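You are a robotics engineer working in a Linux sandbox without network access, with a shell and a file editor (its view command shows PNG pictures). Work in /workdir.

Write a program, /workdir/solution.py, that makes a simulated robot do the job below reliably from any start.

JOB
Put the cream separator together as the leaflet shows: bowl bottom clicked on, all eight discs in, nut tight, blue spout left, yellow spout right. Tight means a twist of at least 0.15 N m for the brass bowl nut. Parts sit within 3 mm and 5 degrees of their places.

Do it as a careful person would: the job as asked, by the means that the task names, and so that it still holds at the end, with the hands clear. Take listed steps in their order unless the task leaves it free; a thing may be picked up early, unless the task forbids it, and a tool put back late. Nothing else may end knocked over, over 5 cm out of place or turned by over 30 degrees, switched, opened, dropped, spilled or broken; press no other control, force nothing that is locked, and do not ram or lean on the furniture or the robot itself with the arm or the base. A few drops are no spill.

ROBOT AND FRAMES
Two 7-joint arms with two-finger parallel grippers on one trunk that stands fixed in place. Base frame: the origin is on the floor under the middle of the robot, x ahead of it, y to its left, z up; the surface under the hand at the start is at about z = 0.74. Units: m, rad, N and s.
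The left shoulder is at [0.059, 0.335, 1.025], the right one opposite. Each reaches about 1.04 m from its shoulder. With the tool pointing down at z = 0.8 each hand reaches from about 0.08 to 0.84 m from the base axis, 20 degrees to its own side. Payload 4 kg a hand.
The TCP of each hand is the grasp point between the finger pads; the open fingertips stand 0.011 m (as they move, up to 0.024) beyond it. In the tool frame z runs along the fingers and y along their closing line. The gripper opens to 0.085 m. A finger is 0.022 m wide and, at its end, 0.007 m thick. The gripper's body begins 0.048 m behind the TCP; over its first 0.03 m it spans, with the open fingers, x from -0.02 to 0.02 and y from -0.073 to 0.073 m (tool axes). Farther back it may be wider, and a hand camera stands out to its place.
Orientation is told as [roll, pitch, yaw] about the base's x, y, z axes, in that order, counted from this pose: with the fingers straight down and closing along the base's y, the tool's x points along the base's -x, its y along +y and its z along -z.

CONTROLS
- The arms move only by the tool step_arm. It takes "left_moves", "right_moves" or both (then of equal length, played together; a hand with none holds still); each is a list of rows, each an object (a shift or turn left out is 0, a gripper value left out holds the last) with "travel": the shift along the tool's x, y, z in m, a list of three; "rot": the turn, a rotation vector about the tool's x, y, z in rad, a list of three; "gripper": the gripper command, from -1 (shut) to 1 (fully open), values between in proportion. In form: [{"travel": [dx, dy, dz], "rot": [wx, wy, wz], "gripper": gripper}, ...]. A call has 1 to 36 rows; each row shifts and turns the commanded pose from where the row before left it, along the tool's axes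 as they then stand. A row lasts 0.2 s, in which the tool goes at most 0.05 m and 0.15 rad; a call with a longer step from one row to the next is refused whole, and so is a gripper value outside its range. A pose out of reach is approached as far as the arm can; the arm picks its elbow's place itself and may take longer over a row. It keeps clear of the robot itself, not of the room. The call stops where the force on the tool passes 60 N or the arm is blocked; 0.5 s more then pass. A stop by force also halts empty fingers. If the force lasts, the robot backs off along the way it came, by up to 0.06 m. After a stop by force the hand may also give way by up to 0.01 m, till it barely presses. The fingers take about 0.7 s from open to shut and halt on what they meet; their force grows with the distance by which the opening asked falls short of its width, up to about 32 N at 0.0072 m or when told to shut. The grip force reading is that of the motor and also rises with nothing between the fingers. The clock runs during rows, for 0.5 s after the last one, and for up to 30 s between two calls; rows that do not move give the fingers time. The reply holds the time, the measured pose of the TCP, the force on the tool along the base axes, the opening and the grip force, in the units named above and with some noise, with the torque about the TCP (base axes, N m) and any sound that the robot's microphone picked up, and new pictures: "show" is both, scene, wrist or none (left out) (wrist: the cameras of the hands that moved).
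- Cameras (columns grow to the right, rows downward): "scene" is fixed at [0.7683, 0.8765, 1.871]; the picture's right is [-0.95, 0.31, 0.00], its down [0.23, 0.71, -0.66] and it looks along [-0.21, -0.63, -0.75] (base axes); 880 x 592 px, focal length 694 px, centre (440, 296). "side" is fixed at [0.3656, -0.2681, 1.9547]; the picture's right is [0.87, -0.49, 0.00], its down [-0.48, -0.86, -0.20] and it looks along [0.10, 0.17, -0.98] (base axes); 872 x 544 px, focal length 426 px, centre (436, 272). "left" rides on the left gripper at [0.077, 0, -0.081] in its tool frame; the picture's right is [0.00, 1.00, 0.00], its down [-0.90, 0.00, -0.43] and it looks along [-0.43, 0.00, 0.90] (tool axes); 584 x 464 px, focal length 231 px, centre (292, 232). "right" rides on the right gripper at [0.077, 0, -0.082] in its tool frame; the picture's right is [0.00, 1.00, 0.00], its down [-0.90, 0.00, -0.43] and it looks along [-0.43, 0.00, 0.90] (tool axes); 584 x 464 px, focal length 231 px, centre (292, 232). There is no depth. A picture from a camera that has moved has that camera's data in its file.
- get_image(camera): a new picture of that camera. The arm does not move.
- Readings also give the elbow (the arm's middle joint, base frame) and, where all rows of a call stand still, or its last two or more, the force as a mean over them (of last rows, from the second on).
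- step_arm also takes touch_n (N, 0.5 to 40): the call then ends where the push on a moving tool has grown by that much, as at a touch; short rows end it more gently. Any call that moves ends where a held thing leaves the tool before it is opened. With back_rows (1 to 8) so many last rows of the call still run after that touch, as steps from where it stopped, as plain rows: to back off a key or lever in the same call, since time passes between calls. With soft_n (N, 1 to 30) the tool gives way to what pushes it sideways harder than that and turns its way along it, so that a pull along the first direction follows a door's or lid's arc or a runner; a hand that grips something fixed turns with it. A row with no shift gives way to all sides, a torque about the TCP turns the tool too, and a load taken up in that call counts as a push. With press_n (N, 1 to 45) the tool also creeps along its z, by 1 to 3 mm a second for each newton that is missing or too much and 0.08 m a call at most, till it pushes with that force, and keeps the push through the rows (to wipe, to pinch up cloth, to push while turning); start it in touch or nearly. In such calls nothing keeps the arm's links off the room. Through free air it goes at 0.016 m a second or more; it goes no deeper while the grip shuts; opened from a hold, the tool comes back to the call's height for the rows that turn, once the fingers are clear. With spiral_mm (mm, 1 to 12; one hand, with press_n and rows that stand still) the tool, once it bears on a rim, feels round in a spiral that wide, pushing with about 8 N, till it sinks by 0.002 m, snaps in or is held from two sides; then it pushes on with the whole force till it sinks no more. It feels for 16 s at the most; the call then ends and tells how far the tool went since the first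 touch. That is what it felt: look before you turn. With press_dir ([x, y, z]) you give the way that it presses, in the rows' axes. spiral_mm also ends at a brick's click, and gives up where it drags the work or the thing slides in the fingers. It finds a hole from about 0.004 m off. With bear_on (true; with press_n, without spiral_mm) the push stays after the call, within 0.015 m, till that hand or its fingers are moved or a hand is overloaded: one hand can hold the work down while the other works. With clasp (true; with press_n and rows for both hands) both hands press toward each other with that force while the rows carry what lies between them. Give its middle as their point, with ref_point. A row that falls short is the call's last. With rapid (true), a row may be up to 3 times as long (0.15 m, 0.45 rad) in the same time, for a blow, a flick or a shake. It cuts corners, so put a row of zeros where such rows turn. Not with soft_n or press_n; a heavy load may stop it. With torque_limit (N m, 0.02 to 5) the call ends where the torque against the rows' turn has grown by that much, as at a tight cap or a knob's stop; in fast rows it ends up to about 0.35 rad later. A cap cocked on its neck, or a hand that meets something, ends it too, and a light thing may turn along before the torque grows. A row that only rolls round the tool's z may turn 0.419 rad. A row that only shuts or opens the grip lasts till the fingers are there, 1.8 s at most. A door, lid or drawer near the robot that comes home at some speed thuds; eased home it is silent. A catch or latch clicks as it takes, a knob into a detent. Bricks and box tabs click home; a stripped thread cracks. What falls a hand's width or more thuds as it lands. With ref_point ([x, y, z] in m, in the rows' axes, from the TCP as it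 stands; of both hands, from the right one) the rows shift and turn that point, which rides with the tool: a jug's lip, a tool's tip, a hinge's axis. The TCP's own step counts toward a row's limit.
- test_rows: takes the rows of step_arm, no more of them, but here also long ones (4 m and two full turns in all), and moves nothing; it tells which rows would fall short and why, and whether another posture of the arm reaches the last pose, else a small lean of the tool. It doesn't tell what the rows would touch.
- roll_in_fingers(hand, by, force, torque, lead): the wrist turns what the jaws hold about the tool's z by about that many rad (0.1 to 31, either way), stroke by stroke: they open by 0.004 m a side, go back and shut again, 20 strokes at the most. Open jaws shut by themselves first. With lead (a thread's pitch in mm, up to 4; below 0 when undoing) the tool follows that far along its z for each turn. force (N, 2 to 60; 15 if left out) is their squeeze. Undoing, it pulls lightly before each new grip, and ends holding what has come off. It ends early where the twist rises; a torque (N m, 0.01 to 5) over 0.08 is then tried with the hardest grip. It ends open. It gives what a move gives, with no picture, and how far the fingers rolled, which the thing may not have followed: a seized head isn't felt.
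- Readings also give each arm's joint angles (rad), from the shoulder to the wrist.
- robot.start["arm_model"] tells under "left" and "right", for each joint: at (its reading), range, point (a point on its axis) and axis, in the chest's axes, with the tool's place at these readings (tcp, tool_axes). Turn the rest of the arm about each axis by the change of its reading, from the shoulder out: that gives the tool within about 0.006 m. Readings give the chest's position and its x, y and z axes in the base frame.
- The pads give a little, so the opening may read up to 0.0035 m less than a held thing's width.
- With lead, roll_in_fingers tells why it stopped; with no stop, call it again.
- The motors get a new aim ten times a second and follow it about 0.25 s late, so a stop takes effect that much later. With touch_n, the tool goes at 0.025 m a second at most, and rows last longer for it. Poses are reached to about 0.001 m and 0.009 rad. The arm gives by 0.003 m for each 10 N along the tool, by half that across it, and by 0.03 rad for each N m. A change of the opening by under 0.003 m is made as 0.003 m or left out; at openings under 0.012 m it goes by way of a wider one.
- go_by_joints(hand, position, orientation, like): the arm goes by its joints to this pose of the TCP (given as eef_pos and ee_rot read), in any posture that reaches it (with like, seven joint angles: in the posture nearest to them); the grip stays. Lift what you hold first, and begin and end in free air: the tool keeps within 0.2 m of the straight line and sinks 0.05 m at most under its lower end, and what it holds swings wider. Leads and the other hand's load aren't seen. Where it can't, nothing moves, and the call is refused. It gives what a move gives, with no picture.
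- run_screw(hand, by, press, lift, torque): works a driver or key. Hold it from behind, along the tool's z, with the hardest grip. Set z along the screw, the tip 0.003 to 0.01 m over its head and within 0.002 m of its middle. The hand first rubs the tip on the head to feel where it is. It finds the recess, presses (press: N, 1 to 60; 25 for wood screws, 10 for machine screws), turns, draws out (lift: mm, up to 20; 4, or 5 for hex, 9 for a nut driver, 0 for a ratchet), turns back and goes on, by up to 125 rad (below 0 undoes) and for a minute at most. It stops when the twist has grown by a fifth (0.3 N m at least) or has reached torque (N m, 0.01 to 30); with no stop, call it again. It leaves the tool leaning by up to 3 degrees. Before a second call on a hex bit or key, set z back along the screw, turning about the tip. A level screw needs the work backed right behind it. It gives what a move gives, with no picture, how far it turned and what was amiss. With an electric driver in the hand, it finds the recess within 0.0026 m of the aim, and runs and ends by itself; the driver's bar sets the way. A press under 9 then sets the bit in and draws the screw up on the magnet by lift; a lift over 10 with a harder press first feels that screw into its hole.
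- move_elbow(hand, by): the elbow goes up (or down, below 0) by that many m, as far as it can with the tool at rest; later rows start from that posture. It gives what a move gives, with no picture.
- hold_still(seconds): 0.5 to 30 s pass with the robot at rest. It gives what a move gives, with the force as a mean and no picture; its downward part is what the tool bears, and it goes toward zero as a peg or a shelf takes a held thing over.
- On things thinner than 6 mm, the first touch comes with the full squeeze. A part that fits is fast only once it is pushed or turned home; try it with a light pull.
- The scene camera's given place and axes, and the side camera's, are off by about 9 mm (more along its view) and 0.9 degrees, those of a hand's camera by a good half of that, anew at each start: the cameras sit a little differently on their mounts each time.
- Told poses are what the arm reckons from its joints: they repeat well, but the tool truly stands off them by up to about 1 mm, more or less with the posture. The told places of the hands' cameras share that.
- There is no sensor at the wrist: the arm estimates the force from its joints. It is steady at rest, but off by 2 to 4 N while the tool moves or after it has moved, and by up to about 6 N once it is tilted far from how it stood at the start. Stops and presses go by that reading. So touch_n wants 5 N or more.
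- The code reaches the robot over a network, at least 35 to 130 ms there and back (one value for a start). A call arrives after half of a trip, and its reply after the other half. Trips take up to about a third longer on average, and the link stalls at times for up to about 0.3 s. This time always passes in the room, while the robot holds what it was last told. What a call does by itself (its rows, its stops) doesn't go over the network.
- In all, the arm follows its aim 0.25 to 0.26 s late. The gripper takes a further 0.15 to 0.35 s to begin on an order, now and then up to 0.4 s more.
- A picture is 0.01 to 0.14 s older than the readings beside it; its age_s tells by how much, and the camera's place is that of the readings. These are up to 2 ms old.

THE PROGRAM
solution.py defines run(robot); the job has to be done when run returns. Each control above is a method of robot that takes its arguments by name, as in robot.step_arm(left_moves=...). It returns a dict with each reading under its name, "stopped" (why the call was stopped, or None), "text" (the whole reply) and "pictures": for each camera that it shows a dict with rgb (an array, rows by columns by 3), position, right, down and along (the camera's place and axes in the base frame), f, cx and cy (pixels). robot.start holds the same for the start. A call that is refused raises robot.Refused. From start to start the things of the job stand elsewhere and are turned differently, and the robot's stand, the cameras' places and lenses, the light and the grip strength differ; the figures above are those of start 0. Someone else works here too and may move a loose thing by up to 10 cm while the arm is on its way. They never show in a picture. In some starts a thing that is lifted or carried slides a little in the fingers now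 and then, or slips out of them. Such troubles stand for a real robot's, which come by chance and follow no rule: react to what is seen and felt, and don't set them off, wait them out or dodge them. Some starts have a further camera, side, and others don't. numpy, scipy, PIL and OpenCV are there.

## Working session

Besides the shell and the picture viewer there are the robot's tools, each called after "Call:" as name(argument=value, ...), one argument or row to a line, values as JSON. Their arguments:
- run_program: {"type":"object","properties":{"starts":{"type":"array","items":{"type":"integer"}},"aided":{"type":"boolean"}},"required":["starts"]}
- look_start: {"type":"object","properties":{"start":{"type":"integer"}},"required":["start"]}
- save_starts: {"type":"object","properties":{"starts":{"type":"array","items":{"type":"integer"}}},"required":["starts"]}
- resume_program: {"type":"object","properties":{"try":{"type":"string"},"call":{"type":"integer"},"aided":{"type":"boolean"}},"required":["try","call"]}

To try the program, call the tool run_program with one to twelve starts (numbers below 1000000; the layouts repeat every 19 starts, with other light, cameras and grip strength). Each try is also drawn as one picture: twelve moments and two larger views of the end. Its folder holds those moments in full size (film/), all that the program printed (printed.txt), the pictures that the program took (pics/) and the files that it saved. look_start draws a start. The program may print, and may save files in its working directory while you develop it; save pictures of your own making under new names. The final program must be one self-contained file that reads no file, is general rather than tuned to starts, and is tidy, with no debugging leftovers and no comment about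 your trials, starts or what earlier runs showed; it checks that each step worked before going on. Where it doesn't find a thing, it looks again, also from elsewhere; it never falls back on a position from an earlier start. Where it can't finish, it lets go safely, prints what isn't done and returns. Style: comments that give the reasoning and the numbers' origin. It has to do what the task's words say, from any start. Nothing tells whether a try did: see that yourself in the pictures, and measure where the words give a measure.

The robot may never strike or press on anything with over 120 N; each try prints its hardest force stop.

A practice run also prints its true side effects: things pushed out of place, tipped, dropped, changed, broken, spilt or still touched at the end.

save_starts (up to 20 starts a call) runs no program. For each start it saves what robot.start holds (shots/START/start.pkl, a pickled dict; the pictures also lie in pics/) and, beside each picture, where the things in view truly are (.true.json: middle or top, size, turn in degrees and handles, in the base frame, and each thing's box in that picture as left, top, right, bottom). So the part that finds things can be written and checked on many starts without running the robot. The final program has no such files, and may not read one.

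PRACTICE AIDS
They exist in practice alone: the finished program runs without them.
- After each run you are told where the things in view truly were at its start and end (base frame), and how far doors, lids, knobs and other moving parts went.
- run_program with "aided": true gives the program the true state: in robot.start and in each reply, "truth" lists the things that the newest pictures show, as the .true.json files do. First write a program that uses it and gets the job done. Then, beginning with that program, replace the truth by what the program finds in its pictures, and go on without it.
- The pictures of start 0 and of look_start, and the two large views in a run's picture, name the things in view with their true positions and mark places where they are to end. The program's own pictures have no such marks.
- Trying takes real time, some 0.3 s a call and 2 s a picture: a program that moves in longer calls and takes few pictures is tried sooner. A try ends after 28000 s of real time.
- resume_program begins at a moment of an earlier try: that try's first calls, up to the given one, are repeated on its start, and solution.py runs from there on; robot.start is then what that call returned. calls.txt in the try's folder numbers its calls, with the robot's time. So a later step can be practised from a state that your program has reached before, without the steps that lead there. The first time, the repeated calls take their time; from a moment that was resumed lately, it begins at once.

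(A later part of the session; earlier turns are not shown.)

```bash
cd /workdir; ls; wc -l src/*; cat dev/build.sh; cat dev/wrap.py
```

```text
dev
pics
runs
shots
solution.py
src
start0
  125 src/1_geometry.py
  267 src/2_shapes.py
  213 src/3_vision.py
  179 src/4_search.py
  211 src/5_arms.py
  379 src/6_plans.py
  593 src/7_job.py
 1967 total
#!/bin/sh
# usage: build.sh [dev [extra.py]]
cd /workdir
cat src/[1-9]_*.py > solution.py
if [ "$1" = dev ]; then cat dev/wrap.py $2 >> solution.py; fi
python3 -m py_compile solution.py && rm -rf __pycache__


# ===== dev wrapper =====
import pickle, time, traceback, sys
np.set_printoptions(precision=1, suppress=True, linewidth=200)
_LOGF = open('dev.txt', 'w'); _T0 = time.time(); _V = []; _J = []
def D(*a): print('[%d|%d]' % (_J[0].hands[0].readings.get('t', 0), time.time() - _T0), *a, file=_LOGF, flush=True)
def desc(p):
    l, f = lean_and_facing(p); return '(%.3f,%.3f,%.3f f%d l%d)' % (*place(p), f / DEG, norm(l) / DEG)
_NAMES = {'rubber ring': RING, 'top disc': TOP_DISC, 'separator disc': DISC, 'hood': HOOD, 'blue': BLUE, 'yellow': YELLOW, 'chamber': CHAMBER, 'red float': FLOAT, 'tank': TANK, 'nut': NUT, 'plug': PLUG, 'bottom': BOTTOM}
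_TR = [[]]
def terr(th):
    best = None
    for t in _TR[0]:
        k = next((k for n, k in _NAMES.items() if n in t['name']), None)
        if k is th.kind and 'centre' in t:
            c = moved(th.pose, (th.kind.middle + [.0275 * (k.span > 0), 0, 0])[None])[0]; e = c - t['centre']
            if best is None or norm(e) < norm(best[0]): best = e, t
    return 'no truth' if best is None else 'err %s tilt %.1f/%s' % (best[0] / MM, tilt(th.pose) / DEG, best[1].get('tilt'))
_VF = open('views.pkl', 'wb')
def _dump(r): pickle.dump(r, _VF); _VF.flush()
def look(self):
    r = self.robot.get_image(camera=self.side); _TR[0] = r.get('truth', []); p = r['pictures'][self.side]
    v = View(p, self); v.n = len(_V)
    _V.append(0); _dump(dict(side=self.side, picture=dict(p, rgb=cv2.imencode('.png', p['rgb'])[1]), st={k: x for k, x in self.readings.items() if k.startswith(self.side)}, truth=_TR[0], by=sys._getframe(1).f_code.co_name + '<' + sys._getframe(2).f_code.co_name,
                   things=[(t.kind.name, t.pose.copy(), t.fitted, t is self.load) for t in (_J[0].scene.things if _J[0].scene else [])], mount=self.mount, camera=self.camera, brown=self.brown))
    return v
Hand.look = look
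def hook(cls, name, after):
    f = getattr(cls, name)
    def g(self, *a, **k):
        r = f(self, *a, **k)
        try: after(self, r, *a, **k)
        except Exception as e: D('hook error', name, repr(e))
        return r
    setattr(cls, name, g)
_match = match; _M = [0]
def match(*a, **k):
    _M[0] = _match(*a, **k); _M[1:] = [a[0].pose.copy()]; return _M[0]
_settle = settle; _F = [0]
def settle(*a):
    _F[0] = _settle(*a); return _F[0]
def fitnow(th, v): return '%.2f v%d' % (_match(replace(th), [v], _J[0].scene.but(th)), v.n)
hook(Job, 'take_stock', lambda s, r, v: D('survey', [(place(h.mount) / MM, rotation_vector(h.mount) / DEG * 10) for h in s.hands], 'missing', [t.kind.name for t in s.missing], 'propped', [t.kind.name for t in s.scene.things if t.propped], 'base', place(s.scene.fitted()[0].pose) / MM, 'n', len(s.scene.things)))
hook(Job, 'choose', lambda s, r, th, st, holder=None, to_seat=True: D('  NOWAY') if r is None else D('  held' if holder else th.kind.name.upper(), r.hand.side, 'c%.1f' % r.cost, desc(r.start), desc(r.end), 'TIGHT' * (s.scene.margin < .005), 'seat' if r.rest is None else 'STOP tilt %d>%d>%d' % (tilt(th.pose) / DEG, tilt(r.end @ inverse(r.grip.pose)) / DEG, tilt(r.rest) / DEG)))
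hook(Job, 'inspect', lambda s, r, h, th, like: D('  inspect v%d %.2f' % (len(_V) - 1, _F[0]), terr(th), 'PROPPED' * th.propped))
_ff = Job.seen_in_fingers
def ff(s, h, v):
    a = inverse(h.grip.pose); m = h.load.kind.middle[None]
    r = _ff(s, h, v); b = inverse(h.grip.pose)
    D('  fingers' if r else '  UNSEEN', fitnow(h.load, v), terr(h.load), 'op %.1f' % (h.opening / MM), 'chg', (moved(b, m) - moved(a, m))[0] / MM, '%.1f' % (norm(rotation_vector(b @ inverse(a))) / DEG))
    return r
Job.seen_in_fingers = ff
_fh = Job.find_separator
def fh(s, v, st):
    b = place(s.scene.fitted()[0].pose).copy(); _fh(s, v, st); a = place(s.scene.fitted()[0].pose); D('  host %.2f' % _M[0], 'moved', (a - b)[:2] / MM, 'at', a[:2] / MM)
Job.find_separator = fh
def off(h): return (place(h.load.pose) - place(_J[0].scene.seat(_J[0].to_do[0], 0))) / MM if h.load else ''
hook(Job, 'lower', lambda s, r, h, *a: D('  lower', 'TOUCH' if r else '', off(h), h.reading('wrist_force')))
hook(Hand, 'step', lambda h, r, *a, **k: 'spiral_mm' in k and D('  SPIRAL', off(h), r[:70]))
hook(Hand, 'unfold', lambda h, r: _J[0].scene and D('  UNFOLD', h.side, h.reading('joint angles')))
hook(Job, 'set_down', lambda s, r, *a: D('  set down'))
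Job.report = lambda s, th, seen, fit, views: D('  check%d %.2f v%d' % (len(views), fit, len(_V) - 1), 'off', (seen.middle - th.middle) / MM, 'axis', s.scene.offset(seen)[:2] / MM, 'tilt %.1f' % (tilt(seen.pose) / DEG), 'turn %d' % (wrap(heading(seen.pose) - heading(th.pose)) / DEG) * int(th.aimed), 'seat', terr(th))
hook(Job, 'search', lambda s, r: D('  FOUND', [(t.kind.name, t.middle / MM, round(tilt(t.pose) / DEG), t.propped) for t in s.scene.things[-1:]]))
hook(Job, 'nudge', lambda s, r, *a: D('  NUDGE'))
hook(Job, 'click', lambda s, r, *a: D('  click'))
def why(s, g):
    poses = s.path(g); poses = poses[np.unique(np.linspace(0, len(poses) - 1, 37).round().astype(int))]
    try: return s.robot.test_rows(**{s.side + '_moves': rows_between(poses)})['text'].replace('\n', ' ')[:170]
    except Exception as e: return repr(e)[:150]
hook(Hand, 'can_follow', lambda s, r, g: r or D('  CANNOT', s.side, desc(g[0]), desc(g[-1]), why(s, g)))
def noted(s, r, reply, aim=None):
    x = [l[:150] for l in reply['text'].split('\n') if l.startswith(('heard', 'fingers rolled')) or ('stopped' in l and 'as was asked' not in l and 'sank' not in l)]
    if x: D('    ', x)
hook(Hand, 'note', noted)
_print = print
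def print(*a, **k):
    _print(*a, **k)
    if 'file' not in k: D('!!', *a)
_glide = Hand.glide; _E = []
def glide(s, *g, **k):
    d = norm(place(g[-1]) - place(s.pose)); r = _glide(s, *g, **k); e = inverse(g[-1]) @ s.pose
    if not r: _E.append((d / MM, norm(place(e)) / MM, norm(rotation_vector(e)) / DEG))
    return r
Hand.glide = glide
_init = Job.__init__
def init(s, robot): _init(s, robot); _J.append(s)
Job.__init__ = init
_run = run
def run(robot):
    try: _run(robot)
    except BaseException: D(traceback.format_exc()); _print(traceback.format_exc()[-150:])
    finally:
        import resource; D('END peak MB', resource.getrusage(0).ru_maxrss // 1024, 'cpu %d' % time.process_time())
```

```bash
cd /workdir; cat src/1_*.py src/2_*.py
```

```text
"""Put the cream separator together in the order of its leaflet.

The hand cameras find each part by laying the outlines of its measured shape over the pictures.
A small planner picks the hand and the grip, by way of a stop on the table where no one grip
serves both ends. Every part is looked at before it is gripped, in the fingers, and in its seat.

Lengths are in m unless a table says mm. A pose is a 4 x 4 matrix; a part's frame has its origin
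in the middle of its foot and z along its axis.
"""
from copy import copy
from dataclasses import dataclass, replace
from functools import cached_property, lru_cache
from itertools import islice, product

import cv2
import numpy as np
from scipy.ndimage import maximum_filter
from scipy.spatial.transform import Rotation

TABLE = 0.74  # height of the table's top, from the job's description
MM = 0.001
DEG = np.pi / 180
UP = np.array([0.0, 0.0, 1.0])


class Trouble(Exception):
    """A step did not go as expected; the text says what was seen or felt."""


# ---------------------------------------------------------------------------------------------
# Poses
# ---------------------------------------------------------------------------------------------

def norm(v):
    return np.linalg.norm(v, axis=-1)


def unit(v):
    return v / np.maximum(norm(v)[..., None], 1e-12)


def wrap(angle):
    return (angle + np.pi) % (2 * np.pi) - np.pi


def frame(axes=np.eye(3), origin=(0, 0, 0)):
    pose = np.zeros(np.broadcast_shapes(np.shape(axes)[:-2], np.shape(origin)[:-1]) + (4, 4))
    pose[..., :3, :3], pose[..., :3, 3], pose[..., 3, 3] = axes, origin, 1
    return pose


def shift(x=0.0, y=0.0, z=0.0):
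    return frame(origin=np.stack(np.broadcast_arrays(x, y, z), -1))


def turn(rotation_vector):
    shape = np.shape(rotation_vector)[:-1]
    axes = Rotation.from_rotvec(np.reshape(rotation_vector, (-1, 3))).as_matrix()
    return frame(axes.reshape(shape + (3, 3)))


def spin(angle):
    return turn(np.multiply.outer(angle, UP))


def pitch(angle):
    return turn(np.multiply.outer(angle, [0.0, 1.0, 0.0]))


def inverse(pose):
    return np.linalg.inv(pose)


def place(pose):
    return pose[..., :3, 3]


def axis(pose):
    return pose[..., :3, 2]


def moved(pose, points):
    """The points (n by 3) of a frame as seen from outside it, for one pose or an array of them."""
    return points @ np.swapaxes(pose[..., :3, :3], -1, -2) + pose[..., None, :3, 3]


def rotation_vector(pose):
    return Rotation.from_matrix(pose[:3, :3]).as_rotvec()


def swing(a, b):
    """The rotation vector of the shortest turn from direction a to direction b."""
    normal = np.cross(a, b)
    return unit(normal) * np.arctan2(norm(normal), a @ b)


def tilt(pose):
    return np.arccos(np.clip(pose[..., 2, 2], -1, 1))


def heading(pose):
    return np.arctan2(pose[1, 0], pose[0, 0])


def motion(step):
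    """The pose for a shift (three numbers) and a rotation vector (three more)."""
    return frame(origin=step[..., :3]) @ turn(step[..., 3:])


def lattice(*ranges):
    """All combinations of the values, one to a row."""
    return np.stack(np.meshgrid(*ranges, indexing="ij"), -1).reshape(-1, len(ranges))


def batches(rows):
    """The rows, a few hundred at a time, which keeps the arrays of a search small."""
    return np.array_split(rows, 1 + len(rows) // 300)


def spread(reach, step):
    """Values a step apart from -reach to reach, 0 among them."""
    count = int(round(reach / step))
    return np.arange(-count, count + 1) * step


# ---------------------------------------------------------------------------------------------
# Shapes
# ---------------------------------------------------------------------------------------------

class Turned:
    """A solid of revolution, given by the corners (radius, height; mm) of its section."""

    CELL, BORDER = 0.5 * MM, 80 * MM  # of the table of distances

    def __init__(self, corners, pose=np.eye(4)):
        self.pose = pose
        self.corners = np.array(corners) * MM
        self.sides = np.roll(self.corners, -1, 0) - self.corners
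        bends = (unit(self.sides) * unit(np.roll(self.sides, 1, 0))).sum(1)
        self.rims = self.corners[(self.corners[:, 0] > 0) & (bends < np.cos(25 * DEG))]
        size = np.round((self.corners.max(0) + [self.BORDER, 2 * self.BORDER]) / self.CELL).astype(int)
        outside = np.ones(size[::-1], np.uint8)
        outline = np.round((self.corners + [0, self.BORDER]) / self.CELL).astype(np.int32)
        cv2.fillPoly(outside, [outline], 0)
        self.distances = cv2.distanceTransform(outside, cv2.DIST_L2, 5) * self.CELL

    def distance(self, points):
        """How far the points are from the solid: 0 inside, and counted only up to BORDER."""
        rows = (points[..., 2] + self.BORDER) / self.CELL + 0.5
        columns = np.hypot(points[..., 0], points[..., 1]) / self.CELL + 0.5
        return self.distances[np.clip(rows, 0, self.distances.shape[0] - 1).astype(int),
                              np.clip(columns, 0, self.distances.shape[1] - 1).astype(int)]

    def skin(self, gap):
        """Points all over the surface, about a gap apart."""
        rings = [self.ring(*(corner + share * side), gap)[0]
                 for corner, side in zip(self.corners, self.sides) if corner[0] or side[0]
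                 for share in np.arange(0, 1, 1 / np.ceil(norm(side) / gap))]
        return np.concatenate(rings)

    @staticmethod
    def ring(radius, height, gap):
        angles = np.linspace(0, 2 * np.pi, int(2 * np.pi * radius / gap) + 3, endpoint=False)
        cos, sin, zero = np.cos(angles), np.sin(angles), np.zeros_like(angles)
        return np.c_[radius * cos, radius * sin, zero + height], np.c_[-sin, cos, zero]

    def lines(self, eye, gap):
        """Points and directions of the lines that an eye may see: the rims and the outlines."""
        found = [self.ring(radius, height, gap) for radius, height in self.rims]
        for (radius, height), (dr, dz) in zip(self.corners, self.sides):
            if abs(dz) < 4 * MM or not (radius or dr):
                continue
            # The outline of a cone runs where its normal is square to the line of sight.
            cosine = (radius + dr / dz * (eye[2] - height)) / max(np.hypot(*eye[:2]), 1e-6)
            if abs(cosine) >= 1:
                continue
            count = int(np.hypot(dr, dz) / gap) + 1
            shares = (np.arange(count)[:, None] + 0.5) / count
            for angle in np.arctan2(eye[1], eye[0]) + np.arccos(cosine) * np.array([-1, 1]):
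                outward = np.array([np.cos(angle), np.sin(angle), 0])
                along = dr * outward + dz * UP
                found.append((radius * outward + height * UP + shares * along,
                              np.tile(unit(along), (count, 1))))
        return [np.concatenate(each) for each in zip(*found)]

    def hides(self, points, eye):
        """Whether the solid lies between each point and the eye: a ray cuts each cone twice."""
        rays = unit(eye - points)
        (r0, z0), (dr, dz) = self.corners.T, self.sides.T
        start, ray = points[:, None], rays[:, None]
        offset, slope = dz * r0 + dr * (start[..., 2] - z0), dr * ray[..., 2]
        a = dz ** 2 * (ray[..., :2] ** 2).sum(-1) - slope ** 2
        b = dz ** 2 * (ray[..., :2] * start[..., :2]).sum(-1) - slope * offset
        c = dz ** 2 * (start[..., :2] ** 2).sum(-1) - offset ** 2
        root = np.sqrt(np.maximum(b * b - a * c, 0))
        hidden = np.zeros(len(points), bool)
        for far in (-b + root, -b - root):
            far = far / np.where(a == 0, 1e-30, a)
            cut = start + far[..., None] * ray
            r, z = np.hypot(cut[..., 0], cut[..., 1]) - r0, cut[..., 2] - z0
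            share = (r * dr + z * dz) / (dr ** 2 + dz ** 2)
            on_side = (abs(share - 0.5) < 0.5) & (np.hypot(r - share * dr, z - share * dz) < 1e-5)
            hidden |= (on_side & (far > 0.3 * MM) & (far < norm(eye - points)[:, None])).any(1)
        return hidden


class Block:
    """A box of a size (mm) round the origin of its pose."""

    def __init__(self, size, pose):
        self.pose = pose
        self.half = np.array(size) * MM / 2

    def distance(self, points):
        return norm(np.maximum(abs(points) - self.half, 0))

    def skin(self, gap):
        shares = lattice(*[np.linspace(-1, 1, int(2 * half / gap) + 2) for half in self.half])
        return shares[abs(shares).max(1) == 1] * self.half

    def lines(self, eye, gap):
        shares = lattice(*[np.linspace(-1, 1, int(2 * half / gap) + 2) for half in self.half])
        shares = shares[(abs(shares) == 1).sum(1) == 2]
        return shares * self.half, 1.0 * (abs(shares) < 1)

    def hides(self, points, eye):
        rays = eye - points + 1e-12
        ends = (np.array([-1, 1])[:, None, None] * (self.half - 0.1 * MM) - points) / rays
        return np.maximum(ends.min(0).max(1), 0) < np.minimum(ends.max(0).min(1), 1)


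@dataclass(eq=False)
class Kind:
    """A sort of thing on the table."""

    name: str
    paint: str
    solids: list
    span: float = 0  # degrees of turn about its own axis that have to be told apart
    two_way: bool = False  # whether it is the same upside down

    def __post_init__(self):
        self.skin = np.concatenate([moved(s.pose, s.skin(7 * MM)) for s in self.solids])
        self.height = self.skin[:, 2].max()
        self.radius = norm(self.skin[:, :2]).max()
        self.middle = UP * self.height / 2
        self.bound = norm(self.skin - self.middle).max()

    def above_table(self, pose):
        return moved(pose, self.skin)[:, 2].min() > TABLE - MM

    def rests(self):
        """The poses in which it may lie over the table's origin: upright, then on the long sides
        of its section's hull. A spout on its side rolls either way till its pipe meets the table."""
        poses = [shift(z=TABLE)]
        if isinstance(self.solids[-1], Turned):
            half = self.solids[-1].corners
            hull = cv2.convexHull(np.vstack([half, half * [-1, 1]]).astype(np.float32))[:, 0]
            for corner, side in zip(hull, np.roll(hull, -1, 0) - hull):
                angle = np.arctan2(side[1], side[0]) % (2 * np.pi)
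                if 0 < angle < (179 if self.two_way else 181) * DEG and norm(side) > 0.5 * self.bound:
                    pose = shift(z=TABLE) @ pitch(angle) @ shift(-corner[0], 0, -corner[1])
                    roll = next(roll for roll in np.arange(180) * DEG if self.above_table(pose @ spin(roll)))
                    poses += [pose @ spin(each) for each in {roll, -roll}]
        return [shift(*-moved(pose, self.middle[None])[0, :2]) @ pose for pose in poses]


def pipe(start, end):
    """The pipe of a spout, between two points (radius, height; mm) on the part's x side."""
    run = np.subtract(end, start)
    pose = shift(start[0] * MM, 0, start[1] * MM) @ pitch(np.arctan2(*run))
    return Turned([(0, 0), (8.3, 0), (8.3, norm(run)), (0, norm(run))], pose)


# The sections were measured in close pictures of the parts, to about half a millimetre.
BASE = Kind("base", "green", [Turned([
    (0, 0), (70, 0), (70, 7), (62, 7), (58, 56), (54, 60), (45, 60), (45, 63), (43, 66.5), (4, 66.5),
    (4, 96), (0, 96)])])
BOTTOM = Kind("bowl bottom", "steel", [Turned([
    (4.7, 0), (40, 0), (40, 14), (38, 14), (38, 8), (25, 8), (11.5, 30), (7.8, 30), (7.8, 107),
    (5.5, 110), (4.7, 110)])])
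RING = Kind("rubber ring", "red", [Turned([(32, 0), (37, 0), (37, 5), (32, 5)])], two_way=True)
DISC = Kind("disc", "steel", [Turned([
    (29, 0), (31, 0), (16, 22), (12.8, 22), (12.8, 26), (8.5, 26), (8.5, 21), (15, 21)])])
TOP_DISC = Kind("top disc", "white", [Turned([
    (29, 0), (31, 0), (16, 22), (13, 22), (13, 36), (8.5, 36), (8.5, 21), (15, 21)])])
HOOD = Kind("hood", "steel", [Turned([
    (35, 0), (37, 0), (37, 50), (17, 79), (17, 88), (8.5, 88), (8.5, 82), (15, 79), (35, 50)])])
NUT = Kind("nut", "yellow", [Turned([
    (8.7, 0), (14.1, 0), (14.8, 0.7), (14.8, 9), (14.1, 9.7), (8.7, 9.7), (8.3, 9.3), (8.3, 0.4)])],
    two_way=True)
BLUE = Kind("blue spout", "blue", [pipe((57, 82.5), (111.5, 72)), Turned([
    (46, 0), (49, 0), (49, 68), (58, 68), (58, 92), (55, 92), (55, 71), (30, 71), (30, 89), (27, 89),
    (27, 68), (46, 68)])], span=360)
YELLOW = Kind("yellow spout", "yellow", [pipe((57, 22), (111.5, 12.5)), Turned([
    (52, 0), (54.5, 0), (54.5, 6), (58, 6), (58, 32), (55, 32), (55, 9), (21, 19), (21, 16), (52, 6)])],
    span=360)
CHAMBER = Kind("float chamber", "white", [Turned([
    (52, 0), (54.5, 0), (54.5, 6), (58, 6), (58, 40), (55, 40), (55, 12), (28.5, 12), (28.5, 21.5),
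    (26, 21.5), (26, 12), (3.5, 12), (3.5, 6), (52, 6)])])
FLOAT = Kind("float", "red", [Turned([
    (0, 0), (22.8, 0), (24.8, 2), (24.8, 10), (22.8, 12), (7.8, 12), (7.8, 20), (6.8, 21), (0, 21)])])
TANK = Kind("tank", "steel", [Turned([
    (52, 0), (54.5, 0), (54.5, 6), (58, 6), (68, 34), (69.5, 63.5), (71.5, 63.5), (71.5, 65.5),
    (67.5, 65.5), (66.5, 34), (56, 9), (11.5, 9), (11.5, 27), (6.5, 27), (6.5, 9), (0, 9), (0, 6),
    (52, 6)])])
PLUG = Kind("plug", "black", [Turned([
    (0, 0), (4.5, 0), (5.8, 2), (5.8, 61), (10.1, 61), (10.8, 61.7), (10.8, 78), (8.9, 80), (0, 80)])])
STAND = Kind("wooden stand", "wood", [Block((57, 57, 26), shift(z=13 * MM))], span=90)
REST = Kind("wooden rest", "wood", [Block((8, 60, 10), shift(x * MM, 0, 5 * MM)) for x in (-25, 25)]
            + [Block((42, 8, 4), shift(z=2 * MM))], span=180)
LEAFLET = Kind("leaflet", "white", [Block((297, 420, 2), pitch(-58 * DEG) @ shift(148.5 * MM))],
               span=60)  # it faces the reader


@dataclass(eq=False)
class Thing:
    """One thing, and where it is believed to be."""

    kind: Kind
    pose: np.ndarray
    fitted: bool = False  # whether it sits in its place on the separator
    propped: bool = False  # whether it leans on something rather than rests on the table

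    @property
    def lies(self):
        return 20 * DEG < tilt(self.pose) < 160 * DEG

    @property
    def aimed(self):
        """Whether a turn about the vertical changes how it looks."""
        return self.kind.span > 0 or self.lies

    @property
    def middle(self):
        return moved(self.pose, self.kind.middle[None])[0]

    @property
    def skin(self):
        return moved(self.pose, self.kind.skin)

    def footprint(self):
        return cv2.convexHull(self.skin[:, :2].astype(np.float32))

    def overlaps(self, other):
        """Whether the two claim the same spot of the table. Things may lie on the wooden ones,
        and stand under what is fitted on the base."""
        if (self.kind.paint == "wood") != (other.kind.paint == "wood") or other.fitted and other.kind is not BASE:
            return False
        if norm(self.middle - other.middle) > self.kind.bound + other.kind.bound:
            return False
        prints = [thing.footprint() / MM for thing in (self, other)]
        return cv2.intersectConvexConvex(*prints)[0] > 0.35 * min(map(cv2.contourArea, prints))

    def solids(self):
        return [(solid, self.pose @ solid.pose) for solid in self.kind.solids]

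    def distance(self, points):
        return np.min([solid.distance(moved(inverse(pose), points))
                       for solid, pose in self.solids()], 0)

    def hides(self, points, eye):
        hidden = np.zeros(len(points), bool)
        rays = unit(eye - points)
        near = norm(np.cross(self.middle - points, rays)) < self.kind.bound
        for solid, pose in self.solids() if near.any() else ():
            local = moved(inverse(pose), np.vstack([points[near], eye]))
            hidden[near] |= solid.hides(local[:-1], local[-1])
        return hidden

    def lines(self, eye, gap):
        """Points and directions along the thing's edges and outlines, hidden ones among them."""
        found = []
        for solid, pose in self.solids():
            points, directions = solid.lines(moved(inverse(pose), eye[None])[0], gap)
            found.append((moved(pose, points), directions @ pose[:3, :3].T))
        return [np.concatenate(each) for each in zip(*found)]


def without(things, *some):
    return [other for other in things if other not in some]


def as_one(things):
    """The things joined into one, in the frame of the first."""
    solids = []
    for solid, pose in (pair for thing in things for pair in thing.solids()):
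        solids.append(copy(solid))
        solids[-1].pose = inverse(things[0].pose) @ pose
    return Thing(Kind("several things", "", solids), things[0].pose)
```

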